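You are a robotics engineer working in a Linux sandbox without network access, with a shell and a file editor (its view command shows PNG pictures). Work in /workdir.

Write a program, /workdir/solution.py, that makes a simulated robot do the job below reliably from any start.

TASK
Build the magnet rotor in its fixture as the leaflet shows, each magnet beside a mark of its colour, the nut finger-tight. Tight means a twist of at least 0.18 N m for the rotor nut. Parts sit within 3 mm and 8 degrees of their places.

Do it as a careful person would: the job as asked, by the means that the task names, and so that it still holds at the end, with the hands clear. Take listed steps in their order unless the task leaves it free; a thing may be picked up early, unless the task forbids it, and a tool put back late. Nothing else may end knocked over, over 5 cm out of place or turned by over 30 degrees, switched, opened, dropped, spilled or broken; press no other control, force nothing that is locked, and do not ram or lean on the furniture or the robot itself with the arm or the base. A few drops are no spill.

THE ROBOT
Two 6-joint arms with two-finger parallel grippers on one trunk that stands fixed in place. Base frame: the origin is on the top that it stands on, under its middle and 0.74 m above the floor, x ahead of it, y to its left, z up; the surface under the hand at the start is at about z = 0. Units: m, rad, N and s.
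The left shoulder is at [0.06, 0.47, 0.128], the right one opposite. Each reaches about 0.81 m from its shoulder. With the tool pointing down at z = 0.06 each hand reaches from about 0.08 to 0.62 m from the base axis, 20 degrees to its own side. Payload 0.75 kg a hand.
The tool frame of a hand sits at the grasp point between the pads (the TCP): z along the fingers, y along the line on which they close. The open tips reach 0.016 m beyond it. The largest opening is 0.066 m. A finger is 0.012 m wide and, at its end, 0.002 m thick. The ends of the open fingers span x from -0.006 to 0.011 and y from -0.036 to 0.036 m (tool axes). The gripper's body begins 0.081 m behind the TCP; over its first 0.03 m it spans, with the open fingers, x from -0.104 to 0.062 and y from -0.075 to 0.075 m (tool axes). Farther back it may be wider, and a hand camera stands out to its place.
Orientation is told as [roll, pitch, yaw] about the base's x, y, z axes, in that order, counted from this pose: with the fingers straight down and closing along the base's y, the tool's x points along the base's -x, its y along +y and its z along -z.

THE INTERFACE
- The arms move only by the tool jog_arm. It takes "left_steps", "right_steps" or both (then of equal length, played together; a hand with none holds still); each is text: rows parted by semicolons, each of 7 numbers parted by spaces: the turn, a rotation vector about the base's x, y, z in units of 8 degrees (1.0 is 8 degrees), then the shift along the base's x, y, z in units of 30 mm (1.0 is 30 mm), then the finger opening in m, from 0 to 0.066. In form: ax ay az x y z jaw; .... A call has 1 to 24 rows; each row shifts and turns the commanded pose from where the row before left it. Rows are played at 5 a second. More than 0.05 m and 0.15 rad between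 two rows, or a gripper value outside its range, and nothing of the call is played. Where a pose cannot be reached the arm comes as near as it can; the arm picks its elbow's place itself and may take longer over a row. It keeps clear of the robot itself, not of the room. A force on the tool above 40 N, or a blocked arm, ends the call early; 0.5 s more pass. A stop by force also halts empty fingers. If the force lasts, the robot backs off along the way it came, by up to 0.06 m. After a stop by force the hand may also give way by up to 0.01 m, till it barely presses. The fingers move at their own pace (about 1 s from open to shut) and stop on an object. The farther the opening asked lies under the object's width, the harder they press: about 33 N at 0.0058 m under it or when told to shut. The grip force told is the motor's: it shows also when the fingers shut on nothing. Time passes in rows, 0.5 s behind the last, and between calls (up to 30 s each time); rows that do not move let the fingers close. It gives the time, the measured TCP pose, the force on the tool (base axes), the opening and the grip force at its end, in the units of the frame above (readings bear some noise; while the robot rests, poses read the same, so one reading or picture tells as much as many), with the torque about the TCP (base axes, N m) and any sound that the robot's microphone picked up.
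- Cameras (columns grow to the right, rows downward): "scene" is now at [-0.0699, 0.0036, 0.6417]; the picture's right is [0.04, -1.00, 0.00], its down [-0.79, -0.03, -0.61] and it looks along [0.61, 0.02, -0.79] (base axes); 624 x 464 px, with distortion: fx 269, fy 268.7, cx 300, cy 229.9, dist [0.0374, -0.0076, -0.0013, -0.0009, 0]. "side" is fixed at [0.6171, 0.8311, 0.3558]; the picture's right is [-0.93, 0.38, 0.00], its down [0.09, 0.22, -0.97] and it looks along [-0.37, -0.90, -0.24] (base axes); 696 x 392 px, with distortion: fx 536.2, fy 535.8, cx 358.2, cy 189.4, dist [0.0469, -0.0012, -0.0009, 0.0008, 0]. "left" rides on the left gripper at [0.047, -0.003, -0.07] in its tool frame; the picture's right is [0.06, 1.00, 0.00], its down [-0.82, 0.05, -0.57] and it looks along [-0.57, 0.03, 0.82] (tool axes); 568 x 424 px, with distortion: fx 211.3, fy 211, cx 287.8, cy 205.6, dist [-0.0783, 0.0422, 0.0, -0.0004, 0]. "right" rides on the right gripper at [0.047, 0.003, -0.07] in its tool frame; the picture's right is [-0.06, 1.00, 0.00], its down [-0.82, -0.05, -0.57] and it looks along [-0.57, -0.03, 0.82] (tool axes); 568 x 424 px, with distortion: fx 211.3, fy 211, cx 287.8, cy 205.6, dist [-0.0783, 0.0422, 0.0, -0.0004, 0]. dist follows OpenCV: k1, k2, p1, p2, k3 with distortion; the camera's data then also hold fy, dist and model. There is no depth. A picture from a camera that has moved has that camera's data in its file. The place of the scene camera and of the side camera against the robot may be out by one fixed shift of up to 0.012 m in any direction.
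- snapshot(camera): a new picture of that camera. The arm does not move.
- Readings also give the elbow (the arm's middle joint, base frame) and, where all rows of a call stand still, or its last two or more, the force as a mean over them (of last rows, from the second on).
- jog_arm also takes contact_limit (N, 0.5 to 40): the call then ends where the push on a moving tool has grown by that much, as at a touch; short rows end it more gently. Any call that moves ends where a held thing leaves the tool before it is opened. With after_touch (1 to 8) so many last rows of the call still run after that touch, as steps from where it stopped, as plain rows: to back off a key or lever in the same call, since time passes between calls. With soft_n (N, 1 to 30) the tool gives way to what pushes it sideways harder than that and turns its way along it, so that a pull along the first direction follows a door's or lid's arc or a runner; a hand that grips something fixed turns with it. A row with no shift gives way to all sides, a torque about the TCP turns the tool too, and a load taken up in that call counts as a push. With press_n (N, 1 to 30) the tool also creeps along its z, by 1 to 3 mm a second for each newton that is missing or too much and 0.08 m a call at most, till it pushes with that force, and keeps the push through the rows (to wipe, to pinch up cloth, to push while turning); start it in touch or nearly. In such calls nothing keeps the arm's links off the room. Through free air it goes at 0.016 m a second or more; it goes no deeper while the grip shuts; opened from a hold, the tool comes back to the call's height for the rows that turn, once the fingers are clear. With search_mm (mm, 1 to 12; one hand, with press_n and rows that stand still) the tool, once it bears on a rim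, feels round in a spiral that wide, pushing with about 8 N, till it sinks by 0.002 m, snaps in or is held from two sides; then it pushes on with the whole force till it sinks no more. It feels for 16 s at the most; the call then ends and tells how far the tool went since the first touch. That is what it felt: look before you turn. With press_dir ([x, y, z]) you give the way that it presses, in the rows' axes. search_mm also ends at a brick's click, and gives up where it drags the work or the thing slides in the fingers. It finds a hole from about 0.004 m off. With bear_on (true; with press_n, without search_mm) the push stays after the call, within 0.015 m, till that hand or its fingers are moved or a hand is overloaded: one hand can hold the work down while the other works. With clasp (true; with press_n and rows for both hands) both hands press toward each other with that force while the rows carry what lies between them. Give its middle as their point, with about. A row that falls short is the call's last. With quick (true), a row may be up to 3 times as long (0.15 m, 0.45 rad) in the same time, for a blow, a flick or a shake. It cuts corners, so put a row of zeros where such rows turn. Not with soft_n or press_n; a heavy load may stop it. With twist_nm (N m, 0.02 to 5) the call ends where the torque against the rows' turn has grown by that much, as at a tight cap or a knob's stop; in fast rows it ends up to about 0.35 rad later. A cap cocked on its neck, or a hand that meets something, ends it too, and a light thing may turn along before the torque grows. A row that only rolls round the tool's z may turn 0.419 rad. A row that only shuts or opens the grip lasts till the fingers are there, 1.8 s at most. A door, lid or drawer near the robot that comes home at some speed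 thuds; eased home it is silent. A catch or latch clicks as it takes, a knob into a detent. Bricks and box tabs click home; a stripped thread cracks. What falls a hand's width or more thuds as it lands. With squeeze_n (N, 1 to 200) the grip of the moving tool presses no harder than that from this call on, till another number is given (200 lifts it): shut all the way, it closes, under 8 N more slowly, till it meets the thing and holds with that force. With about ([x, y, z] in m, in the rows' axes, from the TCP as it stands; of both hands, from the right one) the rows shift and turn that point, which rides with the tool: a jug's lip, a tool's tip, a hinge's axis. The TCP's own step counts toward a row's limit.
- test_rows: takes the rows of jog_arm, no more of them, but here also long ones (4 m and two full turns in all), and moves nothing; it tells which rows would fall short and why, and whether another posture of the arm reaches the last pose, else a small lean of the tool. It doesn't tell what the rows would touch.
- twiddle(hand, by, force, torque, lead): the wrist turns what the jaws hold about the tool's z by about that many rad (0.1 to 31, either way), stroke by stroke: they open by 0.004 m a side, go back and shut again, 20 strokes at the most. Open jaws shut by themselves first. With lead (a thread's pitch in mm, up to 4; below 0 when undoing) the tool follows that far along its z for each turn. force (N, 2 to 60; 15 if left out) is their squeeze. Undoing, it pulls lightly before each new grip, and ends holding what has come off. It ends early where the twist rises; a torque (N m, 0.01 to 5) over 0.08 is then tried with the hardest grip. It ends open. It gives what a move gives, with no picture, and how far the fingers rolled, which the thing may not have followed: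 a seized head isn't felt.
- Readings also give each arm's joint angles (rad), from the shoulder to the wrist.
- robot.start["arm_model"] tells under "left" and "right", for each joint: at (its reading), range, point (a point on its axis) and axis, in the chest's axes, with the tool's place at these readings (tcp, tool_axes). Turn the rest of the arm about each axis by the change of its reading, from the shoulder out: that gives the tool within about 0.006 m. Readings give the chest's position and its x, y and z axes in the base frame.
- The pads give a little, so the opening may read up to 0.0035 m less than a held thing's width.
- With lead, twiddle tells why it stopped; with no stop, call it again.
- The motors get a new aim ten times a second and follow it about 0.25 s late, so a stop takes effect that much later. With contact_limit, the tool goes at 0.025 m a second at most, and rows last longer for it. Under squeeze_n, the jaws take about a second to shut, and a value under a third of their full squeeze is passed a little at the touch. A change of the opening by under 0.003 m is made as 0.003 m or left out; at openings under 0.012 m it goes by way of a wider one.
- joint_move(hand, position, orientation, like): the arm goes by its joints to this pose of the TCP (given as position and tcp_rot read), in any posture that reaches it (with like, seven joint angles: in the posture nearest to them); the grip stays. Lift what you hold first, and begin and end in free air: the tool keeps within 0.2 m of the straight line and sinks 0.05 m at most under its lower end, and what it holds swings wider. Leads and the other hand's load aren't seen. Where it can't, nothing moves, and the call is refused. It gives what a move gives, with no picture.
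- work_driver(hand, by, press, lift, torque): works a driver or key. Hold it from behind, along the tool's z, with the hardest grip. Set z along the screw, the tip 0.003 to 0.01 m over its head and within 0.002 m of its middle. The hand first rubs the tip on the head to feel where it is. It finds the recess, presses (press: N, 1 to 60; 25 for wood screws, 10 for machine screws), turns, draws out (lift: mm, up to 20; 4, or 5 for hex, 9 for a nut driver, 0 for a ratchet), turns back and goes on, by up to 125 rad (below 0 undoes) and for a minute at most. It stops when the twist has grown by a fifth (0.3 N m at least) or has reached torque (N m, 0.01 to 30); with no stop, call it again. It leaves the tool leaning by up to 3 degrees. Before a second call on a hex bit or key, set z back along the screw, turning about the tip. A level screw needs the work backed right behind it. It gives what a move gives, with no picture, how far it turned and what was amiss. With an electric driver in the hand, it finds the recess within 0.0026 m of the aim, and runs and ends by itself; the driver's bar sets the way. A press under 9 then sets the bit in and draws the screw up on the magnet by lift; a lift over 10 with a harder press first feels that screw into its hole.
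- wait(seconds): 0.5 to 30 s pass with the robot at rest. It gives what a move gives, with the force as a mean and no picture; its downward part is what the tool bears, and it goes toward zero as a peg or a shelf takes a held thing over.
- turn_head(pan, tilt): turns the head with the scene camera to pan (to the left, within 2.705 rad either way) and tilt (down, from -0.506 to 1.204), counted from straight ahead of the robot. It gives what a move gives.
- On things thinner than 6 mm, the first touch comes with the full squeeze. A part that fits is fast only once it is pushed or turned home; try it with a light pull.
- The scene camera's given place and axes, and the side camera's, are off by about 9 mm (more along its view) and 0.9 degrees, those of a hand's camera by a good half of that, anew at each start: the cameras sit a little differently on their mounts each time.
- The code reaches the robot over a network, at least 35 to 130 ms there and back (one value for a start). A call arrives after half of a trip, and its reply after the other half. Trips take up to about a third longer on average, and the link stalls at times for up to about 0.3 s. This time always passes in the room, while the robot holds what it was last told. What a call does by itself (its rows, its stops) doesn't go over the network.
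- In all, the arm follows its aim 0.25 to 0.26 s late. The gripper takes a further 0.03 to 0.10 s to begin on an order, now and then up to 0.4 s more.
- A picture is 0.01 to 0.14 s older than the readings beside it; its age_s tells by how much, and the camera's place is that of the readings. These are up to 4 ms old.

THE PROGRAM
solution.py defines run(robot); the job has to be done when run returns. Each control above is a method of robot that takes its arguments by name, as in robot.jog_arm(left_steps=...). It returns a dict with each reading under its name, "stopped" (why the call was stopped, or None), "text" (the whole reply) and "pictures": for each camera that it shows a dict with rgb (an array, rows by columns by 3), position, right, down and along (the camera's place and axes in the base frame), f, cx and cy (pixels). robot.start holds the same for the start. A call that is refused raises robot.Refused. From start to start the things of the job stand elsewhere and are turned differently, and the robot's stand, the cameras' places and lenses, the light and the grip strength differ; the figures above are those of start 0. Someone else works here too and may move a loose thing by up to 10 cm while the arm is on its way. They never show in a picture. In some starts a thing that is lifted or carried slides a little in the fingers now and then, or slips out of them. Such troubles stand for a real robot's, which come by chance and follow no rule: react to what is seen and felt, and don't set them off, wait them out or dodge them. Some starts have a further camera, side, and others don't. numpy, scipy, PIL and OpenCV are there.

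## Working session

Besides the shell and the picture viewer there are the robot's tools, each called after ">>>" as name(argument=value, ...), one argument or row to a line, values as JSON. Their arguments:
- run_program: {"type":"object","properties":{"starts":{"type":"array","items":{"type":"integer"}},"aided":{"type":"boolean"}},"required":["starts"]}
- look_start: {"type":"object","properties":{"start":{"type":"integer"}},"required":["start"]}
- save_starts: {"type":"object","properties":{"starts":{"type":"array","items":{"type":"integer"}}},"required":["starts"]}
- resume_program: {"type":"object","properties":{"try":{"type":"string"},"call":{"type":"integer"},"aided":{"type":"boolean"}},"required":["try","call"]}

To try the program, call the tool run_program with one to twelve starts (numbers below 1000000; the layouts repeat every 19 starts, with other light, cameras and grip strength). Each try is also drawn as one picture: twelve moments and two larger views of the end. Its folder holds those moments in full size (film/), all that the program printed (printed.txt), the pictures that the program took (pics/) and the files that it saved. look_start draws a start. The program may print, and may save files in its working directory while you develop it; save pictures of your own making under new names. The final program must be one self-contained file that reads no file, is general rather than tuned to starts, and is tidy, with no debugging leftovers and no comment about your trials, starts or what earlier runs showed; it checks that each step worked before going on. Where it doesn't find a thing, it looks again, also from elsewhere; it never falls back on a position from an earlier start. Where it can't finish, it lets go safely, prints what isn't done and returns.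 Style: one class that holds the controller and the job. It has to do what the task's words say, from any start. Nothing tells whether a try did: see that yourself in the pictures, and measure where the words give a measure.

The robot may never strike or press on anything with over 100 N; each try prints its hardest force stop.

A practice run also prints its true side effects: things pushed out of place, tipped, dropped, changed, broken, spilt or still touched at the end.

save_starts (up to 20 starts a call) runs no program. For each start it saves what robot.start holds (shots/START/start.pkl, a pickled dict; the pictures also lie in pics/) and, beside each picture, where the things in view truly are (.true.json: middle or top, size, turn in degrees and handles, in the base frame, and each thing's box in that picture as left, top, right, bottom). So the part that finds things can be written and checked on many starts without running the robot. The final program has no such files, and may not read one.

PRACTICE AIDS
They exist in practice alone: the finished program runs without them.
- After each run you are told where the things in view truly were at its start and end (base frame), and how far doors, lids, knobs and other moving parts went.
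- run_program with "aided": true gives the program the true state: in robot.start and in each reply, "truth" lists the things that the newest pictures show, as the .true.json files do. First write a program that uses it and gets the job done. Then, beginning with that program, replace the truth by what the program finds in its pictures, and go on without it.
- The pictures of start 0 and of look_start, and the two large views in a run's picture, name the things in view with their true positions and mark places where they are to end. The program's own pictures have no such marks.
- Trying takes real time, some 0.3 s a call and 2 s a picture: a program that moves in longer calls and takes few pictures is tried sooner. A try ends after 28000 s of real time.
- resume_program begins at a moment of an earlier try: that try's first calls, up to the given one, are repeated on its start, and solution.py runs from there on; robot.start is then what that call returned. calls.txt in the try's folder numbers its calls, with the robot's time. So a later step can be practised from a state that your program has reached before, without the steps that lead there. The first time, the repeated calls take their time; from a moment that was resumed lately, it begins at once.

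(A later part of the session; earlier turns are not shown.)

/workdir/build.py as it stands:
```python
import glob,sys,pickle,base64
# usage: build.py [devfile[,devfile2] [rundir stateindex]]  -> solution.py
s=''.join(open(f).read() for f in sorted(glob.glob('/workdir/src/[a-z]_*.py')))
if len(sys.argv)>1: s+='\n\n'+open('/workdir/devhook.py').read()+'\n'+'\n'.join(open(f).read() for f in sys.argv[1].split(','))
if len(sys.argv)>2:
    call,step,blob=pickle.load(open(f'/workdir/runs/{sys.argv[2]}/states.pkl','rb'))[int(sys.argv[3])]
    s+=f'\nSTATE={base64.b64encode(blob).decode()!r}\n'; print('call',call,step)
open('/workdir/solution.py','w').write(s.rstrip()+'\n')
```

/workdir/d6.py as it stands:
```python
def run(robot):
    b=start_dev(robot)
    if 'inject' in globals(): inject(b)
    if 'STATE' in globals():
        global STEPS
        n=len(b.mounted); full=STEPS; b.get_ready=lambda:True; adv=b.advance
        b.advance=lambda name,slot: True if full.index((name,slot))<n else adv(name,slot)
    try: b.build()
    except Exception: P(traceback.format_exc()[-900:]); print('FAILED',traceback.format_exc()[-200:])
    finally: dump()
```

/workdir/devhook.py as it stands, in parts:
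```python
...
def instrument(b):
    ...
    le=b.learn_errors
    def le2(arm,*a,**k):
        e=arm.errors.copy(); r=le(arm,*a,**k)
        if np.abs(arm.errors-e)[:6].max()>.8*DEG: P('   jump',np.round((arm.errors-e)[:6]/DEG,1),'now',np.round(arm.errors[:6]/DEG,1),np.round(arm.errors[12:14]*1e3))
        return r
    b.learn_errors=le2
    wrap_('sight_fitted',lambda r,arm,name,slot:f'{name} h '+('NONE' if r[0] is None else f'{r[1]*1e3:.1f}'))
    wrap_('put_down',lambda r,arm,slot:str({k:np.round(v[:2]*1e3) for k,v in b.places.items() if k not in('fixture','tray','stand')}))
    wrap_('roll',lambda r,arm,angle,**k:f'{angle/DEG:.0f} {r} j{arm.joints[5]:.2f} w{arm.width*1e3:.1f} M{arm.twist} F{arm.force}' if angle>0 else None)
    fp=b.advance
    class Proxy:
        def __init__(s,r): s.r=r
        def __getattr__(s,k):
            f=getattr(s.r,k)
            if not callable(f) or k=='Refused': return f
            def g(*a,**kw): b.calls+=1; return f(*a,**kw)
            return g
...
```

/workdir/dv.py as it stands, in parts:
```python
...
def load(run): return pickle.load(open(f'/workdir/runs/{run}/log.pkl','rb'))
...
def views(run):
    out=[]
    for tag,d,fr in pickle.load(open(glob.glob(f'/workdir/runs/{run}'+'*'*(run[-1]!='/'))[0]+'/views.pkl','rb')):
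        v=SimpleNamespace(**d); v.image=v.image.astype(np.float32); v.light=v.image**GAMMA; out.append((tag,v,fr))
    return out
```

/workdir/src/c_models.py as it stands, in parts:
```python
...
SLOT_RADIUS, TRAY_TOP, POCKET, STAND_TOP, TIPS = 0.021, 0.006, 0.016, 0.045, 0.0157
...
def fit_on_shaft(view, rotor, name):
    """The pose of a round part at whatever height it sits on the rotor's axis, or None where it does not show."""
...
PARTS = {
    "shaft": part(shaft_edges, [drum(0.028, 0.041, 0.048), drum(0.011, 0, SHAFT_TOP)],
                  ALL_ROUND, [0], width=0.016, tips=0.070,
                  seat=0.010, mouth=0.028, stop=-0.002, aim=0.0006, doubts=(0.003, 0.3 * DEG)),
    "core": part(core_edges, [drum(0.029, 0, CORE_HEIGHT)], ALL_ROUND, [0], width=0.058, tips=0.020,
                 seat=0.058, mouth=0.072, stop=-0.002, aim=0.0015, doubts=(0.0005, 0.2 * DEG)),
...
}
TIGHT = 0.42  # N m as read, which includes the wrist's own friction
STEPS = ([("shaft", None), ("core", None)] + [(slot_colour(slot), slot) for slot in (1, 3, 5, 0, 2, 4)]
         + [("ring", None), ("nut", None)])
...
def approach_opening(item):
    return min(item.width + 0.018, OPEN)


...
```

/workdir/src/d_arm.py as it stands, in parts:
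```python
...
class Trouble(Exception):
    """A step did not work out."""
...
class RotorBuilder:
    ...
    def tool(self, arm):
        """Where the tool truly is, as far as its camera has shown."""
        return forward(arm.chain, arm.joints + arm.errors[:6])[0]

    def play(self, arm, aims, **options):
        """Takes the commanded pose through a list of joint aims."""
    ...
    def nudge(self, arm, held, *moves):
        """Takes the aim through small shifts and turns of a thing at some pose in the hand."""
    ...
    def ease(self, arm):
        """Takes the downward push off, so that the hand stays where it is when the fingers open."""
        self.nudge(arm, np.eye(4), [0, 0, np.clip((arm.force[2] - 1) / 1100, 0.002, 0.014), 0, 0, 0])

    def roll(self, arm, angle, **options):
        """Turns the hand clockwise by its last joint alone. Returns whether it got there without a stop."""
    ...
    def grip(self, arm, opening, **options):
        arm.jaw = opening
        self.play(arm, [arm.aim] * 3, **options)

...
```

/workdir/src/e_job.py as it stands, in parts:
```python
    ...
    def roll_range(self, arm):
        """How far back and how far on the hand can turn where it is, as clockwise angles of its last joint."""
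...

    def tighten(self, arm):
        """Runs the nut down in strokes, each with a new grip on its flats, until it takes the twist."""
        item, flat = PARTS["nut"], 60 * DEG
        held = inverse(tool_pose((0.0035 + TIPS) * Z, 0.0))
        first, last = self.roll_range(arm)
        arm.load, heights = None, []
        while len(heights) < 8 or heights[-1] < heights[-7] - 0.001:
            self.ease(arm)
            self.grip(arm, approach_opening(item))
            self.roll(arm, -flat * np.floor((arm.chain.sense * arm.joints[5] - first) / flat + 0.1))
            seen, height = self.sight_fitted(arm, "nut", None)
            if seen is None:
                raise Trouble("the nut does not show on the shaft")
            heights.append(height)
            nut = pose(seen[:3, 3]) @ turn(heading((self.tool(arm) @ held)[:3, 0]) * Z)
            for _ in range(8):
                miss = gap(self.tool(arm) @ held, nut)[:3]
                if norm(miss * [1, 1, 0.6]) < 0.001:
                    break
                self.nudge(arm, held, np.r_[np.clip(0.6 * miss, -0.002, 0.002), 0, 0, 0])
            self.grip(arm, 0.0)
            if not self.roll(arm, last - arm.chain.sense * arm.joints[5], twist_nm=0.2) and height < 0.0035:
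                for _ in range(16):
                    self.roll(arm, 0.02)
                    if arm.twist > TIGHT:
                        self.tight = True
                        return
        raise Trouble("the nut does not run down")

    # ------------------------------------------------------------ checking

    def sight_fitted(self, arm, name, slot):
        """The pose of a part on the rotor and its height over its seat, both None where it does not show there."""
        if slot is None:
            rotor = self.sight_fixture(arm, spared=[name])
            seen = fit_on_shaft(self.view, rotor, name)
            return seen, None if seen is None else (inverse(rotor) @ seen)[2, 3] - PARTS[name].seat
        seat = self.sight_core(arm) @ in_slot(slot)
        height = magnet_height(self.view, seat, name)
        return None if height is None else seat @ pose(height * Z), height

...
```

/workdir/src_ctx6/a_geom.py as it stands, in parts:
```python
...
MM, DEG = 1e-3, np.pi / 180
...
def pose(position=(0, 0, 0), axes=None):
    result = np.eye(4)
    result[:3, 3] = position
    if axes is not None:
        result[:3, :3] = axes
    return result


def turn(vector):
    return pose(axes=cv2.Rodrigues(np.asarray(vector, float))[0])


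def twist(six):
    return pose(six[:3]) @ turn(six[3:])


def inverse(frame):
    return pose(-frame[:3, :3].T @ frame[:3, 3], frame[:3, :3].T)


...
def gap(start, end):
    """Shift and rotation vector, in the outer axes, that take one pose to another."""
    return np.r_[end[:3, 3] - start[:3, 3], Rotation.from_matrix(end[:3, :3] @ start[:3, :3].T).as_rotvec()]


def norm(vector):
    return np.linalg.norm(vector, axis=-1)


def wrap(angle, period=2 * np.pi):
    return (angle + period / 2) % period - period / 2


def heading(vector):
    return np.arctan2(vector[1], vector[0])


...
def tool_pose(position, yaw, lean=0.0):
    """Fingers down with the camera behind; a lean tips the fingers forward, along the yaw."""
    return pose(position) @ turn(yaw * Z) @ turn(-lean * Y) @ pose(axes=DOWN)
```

```bash
cd /workdir && grep ' roll ' runs/032_start23/log.txt | tail -14 | cut -c1-100; grep ' roll ' runs/032_start26/log.txt | tail -14 | cut -c1-100; grep -n '=====\|-----' runs/032_start23/log.txt | tail -3; python -c "
import json,glob
print(str(json.load(open(glob.glob('shots/0/pics/*scene*.true.json')[0])))[:400])"
```

```text
934 roll 300 True j2.78 w23.2 M0.09 F[-5.  -9.1  0. ]
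965 roll 300 True j2.79 w23.0 M0.02 F[ -8.  -11.1  -6.8]
992 roll 300 True j2.79 w23.0 M0.05 F[ -7.8 -12.5   0.8]
1016 roll 300 True j2.78 w23.0 M0.02 F[ -6.7 -11.7   0. ]
1043 roll 300 True j2.79 w23.0 M0.05 F[-6.6 -9.8 -0.1]
1068 roll 300 True j2.77 w23.2 M0.07 F[ -8.3 -13.7   0.3]
1094 roll 301 False j-0.65 w23.0 M-0.07 F[-4.3 -6.7 -0.2]
1095 roll 1 True j-0.66 w23.0 M0.04 F[0.8 1.9 0.5]
1096 roll 1 True j-0.63 w23.0 M0.06 F[1.6 2.7 1.3]
1097 roll 1 True j-0.62 w23.0 M0.12 F[4.  5.7 2.6]
1098 roll 1 True j-0.61 w23.0 M0.23 F[1.2 1.6 0.2]
1099 roll 1 True j-0.60 w23.0 M0.31 F[-0.5 -1.4 -0.2]
1100 roll 1 True j-0.58 w23.0 M0.37 F[-0.1 -1.3  0.4]
1101 roll 1 True j-0.57 w23.0 M0.51 F[3.5 4.6 2.3]
1049 roll 1 True j-1.28 w0.0 M0.0 F[0.6 2.3 1.2]
1050 roll 1 True j-1.26 w0.0 M-0.01 F[ 3.9 12.3  4.6]
1050 roll 1 True j-1.23 w0.0 M0.0 F[ 4.6 10.9  4.2]
1052 roll 1 True j-1.22 w0.0 M-0.04 F[ 3.8 13.   4.3]
1067 roll 289 False j-2.08 w23.8 M-0.07 F[2.6 6.9 1. ]
1068 roll 1 True j-2.08 w23.8 M0.18 F[-0.6 -6.8 -0.3]
1069 roll 1 True j-2.07 w23.8 M0.24 F[ -1.7 -10.5   0.4]
1070 roll 1 True j-2.05 w23.8 M0.29 F[ -1.4 -12.   -0.4]
1071 roll 1 True j-2.04 w23.9 M0.31 F[ -1.5 -14.1  -1. ]
1072 roll 1 True j-2.02 w23.9 M0.33 F[ 4.8 14.2  5. ]
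1073 roll 1 True j-2.01 w24.0 M0.39 F[ 4.8 14.9  5.1]
1074 roll 1 True j-1.99 w24.1 M0.42 F[ 5.8 16.4  6. ]
1075 roll 1 True j-1.98 w24.2 M0.41 F[ 5.1 16.3  5.8]
1076 roll 1 True j-1.95 w24.3 M0.52 F[ 5.3 13.7  4.9]
272:----- ring None [17]
275:===== nut None [18]
323:----- nut None [19]
{'time_s': 0.0, 'things': [{'name': 'collared shaft', 'centre': [0.295, -0.2, 0.06], 'size': [0.056, 0.056, 0.12], 'yaw': -121.0, 'tilt': 0, 'foot_top_z': [0.0, 0.12], 'box': [380, 244, 403, 273]}, {'name': 'rotor core', 'centre': [0.263, 0.075, 0.02], 'size': [0.058, 0.058, 0.04], 'yaw': -37.0, 'tilt': 0, 'foot_top_z': [0.0, 0.04], 'box': [272, 261, 295, 287]}, {'name': 'red magnet', 'centre': [0
```

```bash
cd /workdir && sed -n '/===== nut/,$p' runs/032_start26/log.txt | grep -v 'sight #' | tail -62 | head -48 | cut -c1-130
```

```text
842 sight_fitted nut h 8.3
856 roll 300 True j2.81 w23.2 M0.05 F[ 0.4 -3.5 -0.3]
868 sight_fitted nut h 7.6
880 roll 300 True j2.80 w23.2 M0.04 F[ -3.7 -16.5   0.1]
892 sight_fitted nut h 5.7
910 roll 301 True j2.81 w23.2 M0.07 F[ -3.1 -11.3  -0.5]
921 sight_fitted nut h 4.7
934 roll 300 True j2.81 w23.2 M0.03 F[3.  9.4 3.2]
945 sight_fitted nut h 3.7
964 roll 300 True j2.80 w23.2 M0.05 F[ -4.2 -19.   -2.1]
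975 sight_fitted nut h 2.1
987 roll 300 True j2.81 w23.2 M0.12 F[ -3.3 -15.   -0.8]
998 sight_fitted nut h 1.2
1007 roll 300 False j-0.33 w23.4 M-0.04 F[-1.3 -3.   0.7]
1008 roll 1 True j-0.32 w23.3 M0.05 F[ 0.1 -0.1 -0.2]
1009 roll 1 True j-0.31 w23.3 M0.1 F[-1.2 -2.5  0.4]
1010 roll 1 True j-0.30 w23.3 M0.14 F[ 3.2 11.5  4.9]
1010 roll 1 True j-0.29 w23.3 M0.34 F[ 0.4  0.6 -0.3]
1011 roll 1 True j-0.28 w23.3 M0.35 F[ -3.8 -15.1  -0.2]
1012 roll 1 True j-0.27 w23.4 M0.36 F[ 4.3 12.9  5.8]
1013 roll 1 True j-0.24 w23.6 M0.39 F[ -4.3 -17.3  -1.4]
1014 roll 1 True j-0.22 w23.8 M0.37 F[ 4.  15.5  7.9]
1015 roll 1 True j-0.20 w24.0 M0.37 F[ -4.4 -16.6  -0.5]
1016 roll 1 True j-0.18 w24.2 M0.38 F[ 3.6 11.9  6. ]
1017 roll 1 True j-0.15 w24.4 M0.37 F[ 3.5 15.3  7.7]
1018 roll 1 True j-0.13 w24.6 M0.34 F[ -3.4 -16.4  -0.7]
1019 roll 1 True j-0.12 w24.8 M0.35 F[ 3.7 14.7  8.2]
1020 roll 1 True j-0.09 w24.8 M0.32 F[ -3.9 -16.5  -0.1]
1021 roll 1 True j-0.08 w24.9 M0.36 F[ 0.8 -1.1  0.5]
1022 roll 1 True j-0.06 w25.0 M0.36 F[1.9 3.4 4.9]
1028 sight_fitted nut h 0.4
1036 roll 282 False j-1.53 w0.0 M-0.01 F[2.3 5.  1. ]
1037 roll 1 True j-1.51 w0.0 M-0.01 F[0.6 1.6 1.2]
1038 roll 1 True j-1.50 w0.0 M0.06 F[-2.  -8.  -2.4]
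1039 roll 1 True j-1.47 w0.0 M-0.01 F[3.4 5.4 1.4]
1040 roll 1 True j-1.46 w0.0 M0.02 F[-0.9 -5.1 -0.7]
1041 roll 1 True j-1.44 w0.0 M0.04 F[ 0.2 -3.9 -0.5]
1042 roll 1 True j-1.42 w0.0 M0.02 F[-2.1 -8.1 -2. ]
1043 roll 1 True j-1.40 w0.0 M0.04 F[-0.1 -3.8 -0.9]
1044 roll 1 True j-1.38 w0.0 M0.05 F[-2.6 -8.8 -1.6]
1045 roll 1 True j-1.35 w0.0 M0.0 F[ 0.6 -1.6  0.6]
1046 roll 1 True j-1.34 w0.0 M0.0 F[-0.7 -4.8 -1.6]
1047 roll 1 True j-1.32 w0.0 M0.06 F[ 0.2 -5.1 -1.3]
1048 roll 1 True j-1.29 w0.0 M-0.01 F[ 3.8 13.5  5.6]
1049 roll 1 True j-1.28 w0.0 M0.0 F[0.6 2.3 1.2]
1050 roll 1 True j-1.26 w0.0 M-0.01 F[ 3.9 12.3  4.6]
1050 roll 1 True j-1.23 w0.0 M0.0 F[ 4.6 10.9  4.2]
1052 roll 1 True j-1.22 w0.0 M-0.04 F[ 3.8 13.   4.3]
```

```bash
cd /workdir && cat > t21.py <<'E'
from dv import *
import re
for run in sorted(glob.glob('runs/030_*')+glob.glob('runs/032_*')):
    V=views(run[5:]+'/'); L=open(run+'/log.txt').read(); out=[]
    for i in re.findall(r'sight #(\d+) . rotor_edges\S+ q[\d.]+ \[.*\n\d+ (?:sight_on_rotor|sight_fitted) nut',L):
        t,v,fr=V[int(i)]; s=fit_on_shaft(v,fr[0],'nut')
        out.append('None' if s is None else f'{wrap(heading(s[:3,0])-heading(fr[2][:3,0]),np.pi/3)/DEG:.0f}')
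    print(run[5:],*out)
E
python t21.py; for d in runs/023_* runs/030_* runs/032_*; do echo $d $(grep ' roll [0-9]* False' -A20 $d/log.txt | grep ' roll ' | awk '{printf "%s/%s ",$6,$7}' | tr -d 'wM' | cut -c1-200); done; grep -h ' roll [0-9][0-9][0-9] True' runs/03[02]_*/log.txt | awk '{print $7}' | tr -d M | sort -n | awk '{a[NR]=$1} END{print a[1],a[int(NR*.1)],a[int(NR/2)],a[int(NR*.9)],a[NR]}'
```

```text
030_start12
030_start15 9 1 3 2 3 4 3 2 3 2 1 2 3 -4
030_start18
030_start6 28 23 12 22 10 4 2 2 2
030_start8 0 2 0 3 1 0 -0 -0 3
030_start9 0 1 -0 2 1 1 2 2 3
032_start19 23 10 12 16 9 9 5 6 -26
032_start20 2 0 0 1 1 0 2 2 -29
032_start23 -1 -1 -2 1 2 -0 -1 2 -27
032_start26 10 1 -3 0 -0 0 1 -1 19 3 13
032_start29 11 4 2 2 -0 2 1 3 7
032_start30 11 3 1 1 4 1 1 2 -27
runs/023_start0
runs/023_start1
runs/023_start2 23.2/-0.11 23.2/0.09 23.2/0.08 23.2/0.07 23.2/0.28 23.2/0.31 23.2/0.38 23.2/0.47
runs/023_start3 23.1/-0.05 23.1/0.04 23.1/0.08 23.1/0.04 23.1/0.15 23.1/0.29 23.1/0.37 23.1/0.44
runs/023_start4
runs/023_start5 23.3/-0.03 23.2/0.1 23.2/0.05 23.2/0.06 23.2/0.06 23.2/0.18 23.2/0.25 23.2/0.25 23.2/0.4 23.3/0.45
runs/030_start12
runs/030_start15 23.2/-0.07 23.2/0.05 23.2/0.16 23.2/0.23 23.2/0.3 23.2/0.43
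runs/030_start18
runs/030_start6 23.2/-0.07 23.2/0.02 23.2/0.03 23.0/0.1 23.0/0.19 23.0/0.28 23.0/0.35 23.0/0.37 23.2/0.43
runs/030_start8 23.2/-0.02 23.0/0.08 23.0/0.07 23.0/0.1 23.0/0.1 23.0/0.19 23.0/0.33 23.0/0.41 23.2/0.46
runs/030_start9 23.2/-0.03 23.2/0.07 23.2/0.15 23.2/0.24 23.2/0.36 23.2/0.37 23.2/0.4 23.2/0.43
runs/032_start19 23.0/-0.06 23.0/-0.01 23.0/0.12 23.0/0.04 23.0/0.18 23.0/0.34 23.0/0.4 23.3/0.52
runs/032_start20 23.1/-0.02 23.1/0.06 23.1/0.09 23.1/0.1 23.1/0.18 23.1/0.34 23.1/0.44
runs/032_start23 23.0/-0.07 23.0/0.04 23.0/0.06 23.0/0.12 23.0/0.23 23.0/0.31 23.0/0.37 23.0/0.51
runs/032_start26 23.4/-0.04 23.3/0.05 23.3/0.1 23.3/0.14 23.3/0.34 23.3/0.35 23.4/0.36 23.6/0.39 23.8/0.37 24.0/0.37 24.2/0.38 24.4/0.37 24.6/0.34 24.8/0.35 24.8/0.32 24.9/0.36 25.0/0.36 0.0/-0.01 0.0/-0.01 0.0/0.06 0
runs/032_start29 23.1/-0.04 23.1/0.03 23.1/0.05 23.1/0.14 23.1/0.22 23.1/0.23 23.1/0.35 23.1/0.43
runs/032_start30 23.4/-0.04 23.4/0.07 23.4/0.05 23.4/0.1 23.4/0.13 23.4/0.28 23.4/0.34 23.4/0.45
-0.03 0.01 0.05 0.09 0.12
```

```bash
cd /workdir && cat > ed.py <<'E'
M,S,D,J,H='src/c_models.py','src/c_search.py','src/d_arm.py','src/e_job.py','devhook.py'
B='src/b_vision.py'
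def sub(f,a,b,n=1):
    s=open(f).read(); assert s.count(a)>=1,(f,a); assert n==0 or s.count(a)==n,(f,a,s.count(a)); open(f,'w').write(s.replace(a,b))
def cut(f,start,end,new):
    s=open(f).read(); i=s.index(start); j=s.index(end,i) if end else len(s); open(f,'w').write(s[:i]+new+s[j:])
E
python - <<'E'
from ed import *
cut(J,'    def tighten','    # ------------------------------------------------------------ checking','''    def tighten(self, arm):
        """Runs the nut down in strokes, each with a new grip on its flats, until it takes the twist."""
        item, flat = PARTS["nut"], 60 * DEG
        held = inverse(tool_pose((0.0035 + TIPS) * Z, 0.0))
        first, last = self.roll_range(arm)
        arm.load, heights = None, []
        while len(heights) < 8 or heights[-1] < heights[-7] - 0.001:
            self.ease(arm)
            self.grip(arm, approach_opening(item))
            self.roll(arm, -flat * np.floor((arm.chain.sense * arm.joints[5] - first) / flat + 0.1))
            seen, height = self.sight_fitted(arm, "nut", None)
            if seen is None:
                raise Trouble("the nut does not show on the shaft")
            heights.append(height)
            askew, seated = wrap(gap(seen, self.tool(arm) @ held)[5], flat), height < 0.004
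            if seated and abs(askew) > 7 * DEG:
                self.roll(arm, askew)
            nut = pose(seen[:3, 3]) @ turn(heading((self.tool(arm) @ held)[:3, 0]) * Z)
            for _ in range(8):
                miss = gap(self.tool(arm) @ held, nut)[:3]
                if norm(miss * [1, 1, 0.6]) < 0.001:
                    break
                self.nudge(arm, held, np.r_[np.clip(0.6 * miss, -0.002, 0.002), 0, 0, 0])
            self.grip(arm, 0.0)
            if arm.width > item.width - 0.004:
                met = not self.roll(arm, last - arm.chain.sense * arm.joints[5], twist_nm=0.2)
                if met and seated and self.twist_nut(arm) > TIGHT:
                    self.tight = True
                    self.centre_rotor(arm)
                    return
        raise Trouble("the nut does not run down")

    def twist_nut(self, arm):
        """Twists the nut hard, but not so hard that it forces the fingers apart. Returns a twist read twice."""
        width, twists = arm.width, [0.0, 0.0]
        while len(twists) < 20 and twists[-1] < 1.5 * TIGHT and arm.width < width + 0.0005:
            self.roll(arm, 0.02)
            twists.append(arm.twist)
        return sorted(twists)[-2]

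    def centre_rotor(self, arm):
        """Tightening has turned the rotor to the end of its key's play. This takes it back to the middle."""
        start = arm.joints[5]
        for _ in range(16):
            if abs(arm.joints[5] - start) > KEY_PLAY or arm.twist < -0.15:
                return
            self.roll(arm, -0.015)

''')
sub(M,'TIGHT = 0.42  # N m as read, which includes the wrist\'s own friction\n','TIGHT = 0.28  # N m as read, which includes the wrist\'s own friction\nKEY_PLAY = 4 * DEG\n')
sub(H,"if angle>0 else None","if angle>-.1 else None")
E
cat > d12.py <<'E'
def inject(b):
    def truth(tag):
        T=b.robot.snapshot(camera='scene')['truth']; T=T['things'] if isinstance(T,dict) else T
        print(tag,[(t['name'][-5:],t['yaw']) for t in T if t['name'][-3:] in('ore','aft','nut','ing')],b.post[0].twist,round(b.post[0].joints[5]/DEG,1))
    c=b.centre_rotor
    def c2(arm): truth('tight'); c(arm); truth('centred')
    b.centre_rotor=c2
E
grep '===== nut' runs/032_start26/log.txt; python build.py d6.py,d12.py 032_start26 18
```

```text
===== nut None [18]
call 625 ('nut', None)
```

>>> resume_program(
  try="032_start26",
  call=625,
  aided=true,
)

```text
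start 26: the program ran to its end; ended at 1035 s after 173 calls; force stops 0; side effects: none; picture: runs/034_start26/film.png
truly, at the start (base frame, m): collared shaft middle [0.25, 0.407, 0.06], turned 19.0 degrees; rotor core middle [0.36, 0.188, 0.02], turned -138.0 degrees; red magnet middle [0.149, -0.116, 0.026], turned -90.0 degrees; blue magnet middle [0.201, -0.116, 0.026], turned -90.0 degrees; red magnet middle [0.149, -0.16, 0.026], turned -90.0 degrees; blue magnet middle [0.201, -0.16, 0.026], turned -90.0 degrees; red magnet middle [0.149, -0.204, 0.026], turned -90.0 degrees; blue magnet middle [0.201, -0.204, 0.026], turned -90.0 degrees; balance ring middle [0.336, -0.066, 0.005], turned 119.0 degrees; rotor nut middle [0.266, -0.226, 0.006], turned 118.0 degrees; leaflet middle [0.565, 0.099, 0.133], turned -93.0 degrees
truly, at the end (base frame, m): collared shaft middle [0.21, 0.05, 0.07], turned -92.0 degrees; rotor core middle [0.21, 0.05, 0.078], turned -93.0 degrees; red magnet middle [0.222, 0.067, 0.078], turned -123.0 degrees; blue magnet middle [0.231, 0.048, 0.078], turned 177.0 degrees; red magnet middle [0.189, 0.051, 0.078], turned 177.0 degrees; blue magnet middle [0.201, 0.068, 0.078], turned 117.0 degrees; red magnet middle [0.22, 0.031, 0.078], turned -63.0 degrees; blue magnet middle [0.199, 0.032, 0.078], turned 57.0 degrees; balance ring middle [0.21, 0.05, 0.103], turned 33.0 degrees; rotor nut middle [0.21, 0.05, 0.113], turned 164.0 degrees
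tight [('shaft', -95.0), (' core', -95.0), (' ring', 31.0), ('r nut', 162.0)] 0.43 -23.6
centred [('shaft', -92.0), (' core', -93.0), (' ring', 33.0), ('r nut', 164.0)] -0.05 -27.9
The rotor is built and its nut is tight.
```

```bash
cd /workdir && python - <<'E'
from ed import *
sub(M,'KEY_PLAY = 4 * DEG\n','KEY_PLAY = 5 * DEG  # to either side, as the wrist reads it\n')
E
python build.py d6.py
```

```text
(no output)
```

>>> run_program(
  starts=[31,32,33,35,36,37],
  aided=true,
)

```text
start 31: the program ran to its end; ended at 1769 s after 1261 calls; force stops 1, the hardest at 40 N; side effects: none; picture: runs/035_start31/film.png
truly, at the start (base frame, m): collared shaft middle [0.401, 0.202, 0.06], turned 57.0 degrees; rotor core middle [0.111, 0.323, 0.02], turned -139.0 degrees; red magnet middle [0.249, -0.116, 0.026], turned -90.0 degrees; blue magnet middle [0.301, -0.116, 0.026], turned -90.0 degrees; red magnet middle [0.249, -0.16, 0.026], turned -90.0 degrees; blue magnet middle [0.301, -0.16, 0.026], turned -90.0 degrees; red magnet middle [0.249, -0.204, 0.026], turned -90.0 degrees; blue magnet middle [0.301, -0.204, 0.026], turned -90.0 degrees; balance ring middle [0.13, 0.154, 0.005], turned 129.0 degrees; rotor nut middle [0.409, 0.023, 0.006], turned -75.0 degrees; leaflet middle [0.587, 0.118, 0.133], turned -97.0 degrees
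truly, at the end (base frame, m): collared shaft middle [0.31, 0.05, 0.07], turned -90.0 degrees; rotor core middle [0.31, 0.05, 0.078], turned -87.0 degrees; red magnet middle [0.319, 0.068, 0.078], turned 63.0 degrees; blue magnet middle [0.331, 0.051, 0.078], turned 3.0 degrees; red magnet middle [0.289, 0.049, 0.078], turned 3.0 degrees; blue magnet middle [0.298, 0.067, 0.078], turned 122.0 degrees; red magnet middle [0.321, 0.032, 0.078], turned 123.0 degrees; blue magnet middle [0.3, 0.031, 0.078], turned 63.0 degrees; balance ring middle [0.31, 0.05, 0.103], turned -136.0 degrees; rotor nut middle [0.31, 0.05, 0.113], turned -22.0 degrees
Trouble: the right arm was stopped: stopped in row 6 (right hand): the held thing left the tool; the commanded pose is now the measured one
Trouble: the red is no longer where it was
Trouble: the fingers did not close on the red
Trouble: the left arm was stopped: stopped in row 8 (left hand): the force on the tool passed its limit at 40 N (the readings are from after the stop); the commanded pose is now the measured one
Trouble: the fingers did not close on the nut
The rotor is built and its nut is tight.

start 32: the program ran to its end; ended at 912 s after 699 calls; force stops 0; side effects: none; picture: runs/035_start32/film.png
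truly, at the start (base frame, m): collared shaft middle [0.124, -0.077, 0.06], turned 140.0 degrees; rotor core middle [0.16, 0.09, 0.02], turned 33.0 degrees; red magnet middle [0.149, -0.166, 0.026], turned -90.0 degrees; blue magnet middle [0.201, -0.166, 0.026], turned -90.0 degrees; red magnet middle [0.149, -0.21, 0.026], turned -90.0 degrees; blue magnet middle [0.201, -0.21, 0.026], turned -90.0 degrees; red magnet middle [0.149, -0.254, 0.026], turned -90.0 degrees; blue magnet middle [0.201, -0.254, 0.026], turned -90.0 degrees; balance ring middle [0.251, 0.236, 0.005], turned -158.0 degrees; rotor nut middle [0.25, -0.12, 0.006], turned 9.0 degrees; leaflet middle [0.5, -0.051, 0.133], turned -83.0 degrees
truly, at the end (base frame, m): collared shaft middle [0.21, 0.0, 0.07], turned -90.0 degrees; rotor core middle [0.21, 0.0, 0.078], turned -90.0 degrees; red magnet middle [0.221, 0.018, 0.078], turned -120.0 degrees; blue magnet middle [0.231, 0.0, 0.078], turned 0.0 degrees; red magnet middle [0.189, 0.0, 0.078], turned -1.0 degrees; blue magnet middle [0.199, 0.018, 0.078], turned -60.0 degrees; red magnet middle [0.22, -0.018, 0.078], turned -61.0 degrees; blue magnet middle [0.2, -0.018, 0.078], turned 60.0 degrees; balance ring middle [0.21, 0.0, 0.103], turned 88.0 degrees; rotor nut middle [0.21, 0.0, 0.113], turned 56.0 degrees
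The rotor is built and its nut is tight.

start 33: the program ran to its end; ended at 1320 s after 1000 calls; force stops 0; side effects: none; picture: runs/035_start33/film.png
truly, at the start (base frame, m): collared shaft middle [0.344, 0.337, 0.06], turned 136.0 degrees; rotor core middle [0.177, 0.276, 0.02], turned 164.0 degrees; red magnet middle [0.199, -0.066, 0.026], turned -90.0 degrees; blue magnet middle [0.251, -0.066, 0.026], turned -90.0 degrees; red magnet middle [0.199, -0.11, 0.026], turned -90.0 degrees; blue magnet middle [0.251, -0.11, 0.026], turned -90.0 degrees; red magnet middle [0.199, -0.154, 0.026], turned -90.0 degrees; blue magnet middle [0.251, -0.154, 0.026], turned -90.0 degrees; balance ring middle [0.348, 0.12, 0.005], turned -126.0 degrees; rotor nut middle [0.348, 0.0, 0.006], turned 177.0 degrees; leaflet middle [0.6, 0.104, 0.133], turned -85.0 degrees
truly, at the end (base frame, m): collared shaft middle [0.26, 0.1, 0.07], turned -91.0 degrees; rotor core middle [0.26, 0.1, 0.078], turned -89.0 degrees; red magnet middle [0.271, 0.082, 0.078], turned 121.0 degrees; blue magnet middle [0.281, 0.1, 0.078], turned -180.0 degrees; red magnet middle [0.27, 0.118, 0.078], turned -119.0 degrees; blue magnet middle [0.25, 0.118, 0.078], turned 121.0 degrees; red magnet middle [0.239, 0.1, 0.078], turned -179.0 degrees; blue magnet middle [0.25, 0.081, 0.078], turned -119.0 degrees; balance ring middle [0.26, 0.1, 0.103], turned -168.0 degrees; rotor nut middle [0.26, 0.1, 0.113], turned 157.0 degrees
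Trouble: the right arm was stopped: stopped in row 5 (right hand): the held thing left the tool; the commanded pose is now the measured one
The rotor is built and its nut is tight.

start 35: the program ran to its end; ended at 1024 s after 792 calls; force stops 0; side effects: none; picture: runs/035_start35/film.png
truly, at the start (base frame, m): collared shaft middle [0.17, 0.04, 0.06], turned 102.0 degrees; rotor core middle [0.364, 0.017, 0.02], turned -31.0 degrees; red magnet middle [0.199, -0.266, 0.026], turned -90.0 degrees; blue magnet middle [0.251, -0.266, 0.026], turned -90.0 degrees; red magnet middle [0.199, -0.31, 0.026], turned -90.0 degrees; blue magnet middle [0.251, -0.31, 0.026], turned -90.0 degrees; red magnet middle [0.199, -0.354, 0.026], turned -90.0 degrees; blue magnet middle [0.251, -0.354, 0.026], turned -90.0 degrees; balance ring middle [0.318, 0.17, 0.005], turned -35.0 degrees; rotor nut middle [0.265, -0.227, 0.006], turned -27.0 degrees; leaflet middle [0.562, 0.017, 0.133], turned -80.0 degrees
truly, at the end (base frame, m): collared shaft middle [0.26, -0.1, 0.07], turned -90.0 degrees; rotor core middle [0.26, -0.1, 0.078], turned -90.0 degrees; red magnet middle [0.27, -0.082, 0.078], turned 60.0 degrees; blue magnet middle [0.281, -0.1, 0.078], turned 0.0 degrees; red magnet middle [0.239, -0.1, 0.078], turned 0.0 degrees; blue magnet middle [0.249, -0.082, 0.078], turned -60.0 degrees; red magnet middle [0.27, -0.119, 0.078], turned -60.0 degrees; blue magnet middle [0.25, -0.118, 0.078], turned 60.0 degrees; balance ring middle [0.26, -0.1, 0.103], turned -56.0 degrees; rotor nut middle [0.26, -0.1, 0.113], turned 113.0 degrees
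The rotor is built and its nut is tight.

start 36: the program ran to its end; ended at 1032 s after 825 calls; force stops 0; side effects: none; picture: runs/035_start36/film.png
truly, at the start (base frame, m): collared shaft middle [0.232, 0.233, 0.06], turned 118.0 degrees; rotor core middle [0.133, 0.32, 0.02], turned -144.0 degrees; red magnet middle [0.099, -0.216, 0.026], turned -90.0 degrees; blue magnet middle [0.151, -0.216, 0.026], turned -90.0 degrees; red magnet middle [0.099, -0.26, 0.026], turned -90.0 degrees; blue magnet middle [0.151, -0.26, 0.026], turned -90.0 degrees; red magnet middle [0.099, -0.304, 0.026], turned -90.0 degrees; blue magnet middle [0.151, -0.304, 0.026], turned -90.0 degrees; balance ring middle [0.071, 0.125, 0.005], turned 120.0 degrees; rotor nut middle [0.211, -0.309, 0.006], turned 39.0 degrees; leaflet middle [0.403, -0.104, 0.133], turned -79.0 degrees
truly, at the end (base frame, m): collared shaft middle [0.16, -0.05, 0.07], turned -89.0 degrees; rotor core middle [0.16, -0.05, 0.078], turned -89.0 degrees; red magnet middle [0.17, -0.031, 0.078], turned 61.0 degrees; blue magnet middle [0.181, -0.049, 0.078], turned 1.0 degrees; red magnet middle [0.14, -0.05, 0.078], turned 1.0 degrees; blue magnet middle [0.149, -0.032, 0.078], turned -59.0 degrees; red magnet middle [0.171, -0.068, 0.078], turned 121.0 degrees; blue magnet middle [0.15, -0.068, 0.078], turned 61.0 degrees; balance ring middle [0.16, -0.05, 0.103], turned -179.0 degrees; rotor nut middle [0.16, -0.05, 0.113], turned 56.0 degrees; leaflet middle [0.403, -0.104, 0.133], turned -79.0 degrees
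The rotor is built and its nut is tight.

start 37: the program ran to its end; ended at 1981 s after 1582 calls; force stops 0; side effects: none; picture: runs/035_start37/film.png
truly, at the start (base frame, m): collared shaft middle [0.157, -0.073, 0.06], turned -120.0 degrees; rotor core middle [0.366, 0.09, 0.02], turned -171.0 degrees; red magnet middle [0.249, -0.166, 0.026], turned -90.0 degrees; blue magnet middle [0.301, -0.166, 0.026], turned -90.0 degrees; red magnet middle [0.249, -0.21, 0.026], turned -90.0 degrees; blue magnet middle [0.301, -0.21, 0.026], turned -90.0 degrees; red magnet middle [0.249, -0.254, 0.026], turned -90.0 degrees; blue magnet middle [0.301, -0.254, 0.026], turned -90.0 degrees; balance ring middle [0.142, 0.13, 0.005], turned -5.0 degrees; rotor nut middle [0.323, -0.083, 0.006], turned -165.0 degrees; leaflet middle [0.651, -0.119, 0.133], turned -91.0 degrees
truly, at the end (base frame, m): collared shaft middle [0.31, 0.0, 0.07], turned -90.0 degrees; rotor core middle [0.31, 0.0, 0.078], turned -90.0 degrees; red magnet middle [0.321, 0.018, 0.078], turned -120.0 degrees; blue magnet middle [0.332, 0.0, 0.078], turned -180.0 degrees; red magnet middle [0.29, 0.0, 0.078], turned 0.0 degrees; blue magnet middle [0.3, 0.018, 0.078], turned 120.0 degrees; red magnet middle [0.321, -0.018, 0.078], turned 120.0 degrees; blue magnet middle [0.3, -0.018, 0.078], turned -120.0 degrees; balance ring middle [0.168, 0.002, 0.005], turned 34.0 degrees; rotor nut middle [0.31, 0.0, 0.114], turned 124.0 degrees
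Trouble: the right arm was stopped: stopped in row 3 (right hand): the held thing left the tool; the commanded pose is now the measured one
Trouble: the fingers did not close on the blue
Trouble: the fingers did not close on the blue
Trouble: the ring is no longer where it was
Trouble: the ring does not go in
Trouble: the ring does not go in
Trouble: the right arm was stopped: stopped in row 4 (right hand): the held thing left the tool; the commanded pose is now the measured one
Trouble: the nut does not run down
Trouble: the fingers did not close on the nut
Trouble: the right arm was stopped: stopped in row 2 (right hand): the held thing left the tool; the commanded pose is now the measured one
Trouble: the fingers did not close on the nut
Trouble: the fingers did not close on the nut
Trouble: the right arm was stopped: stopped in row 2 (right hand): the held thing left the tool; the commanded pose is now the measured one
Trouble: the right arm was stopped: stopped in row 2 (right hand): the held thing left the tool; the commanded pose is now the measured one
Trouble: the fingers did not close on the nut
Trouble: the fingers did not close on the nut
Trouble: the fingers did not close on the nut
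Trouble: the fingers did not close on the nut
Not done: fitting the nut.
```

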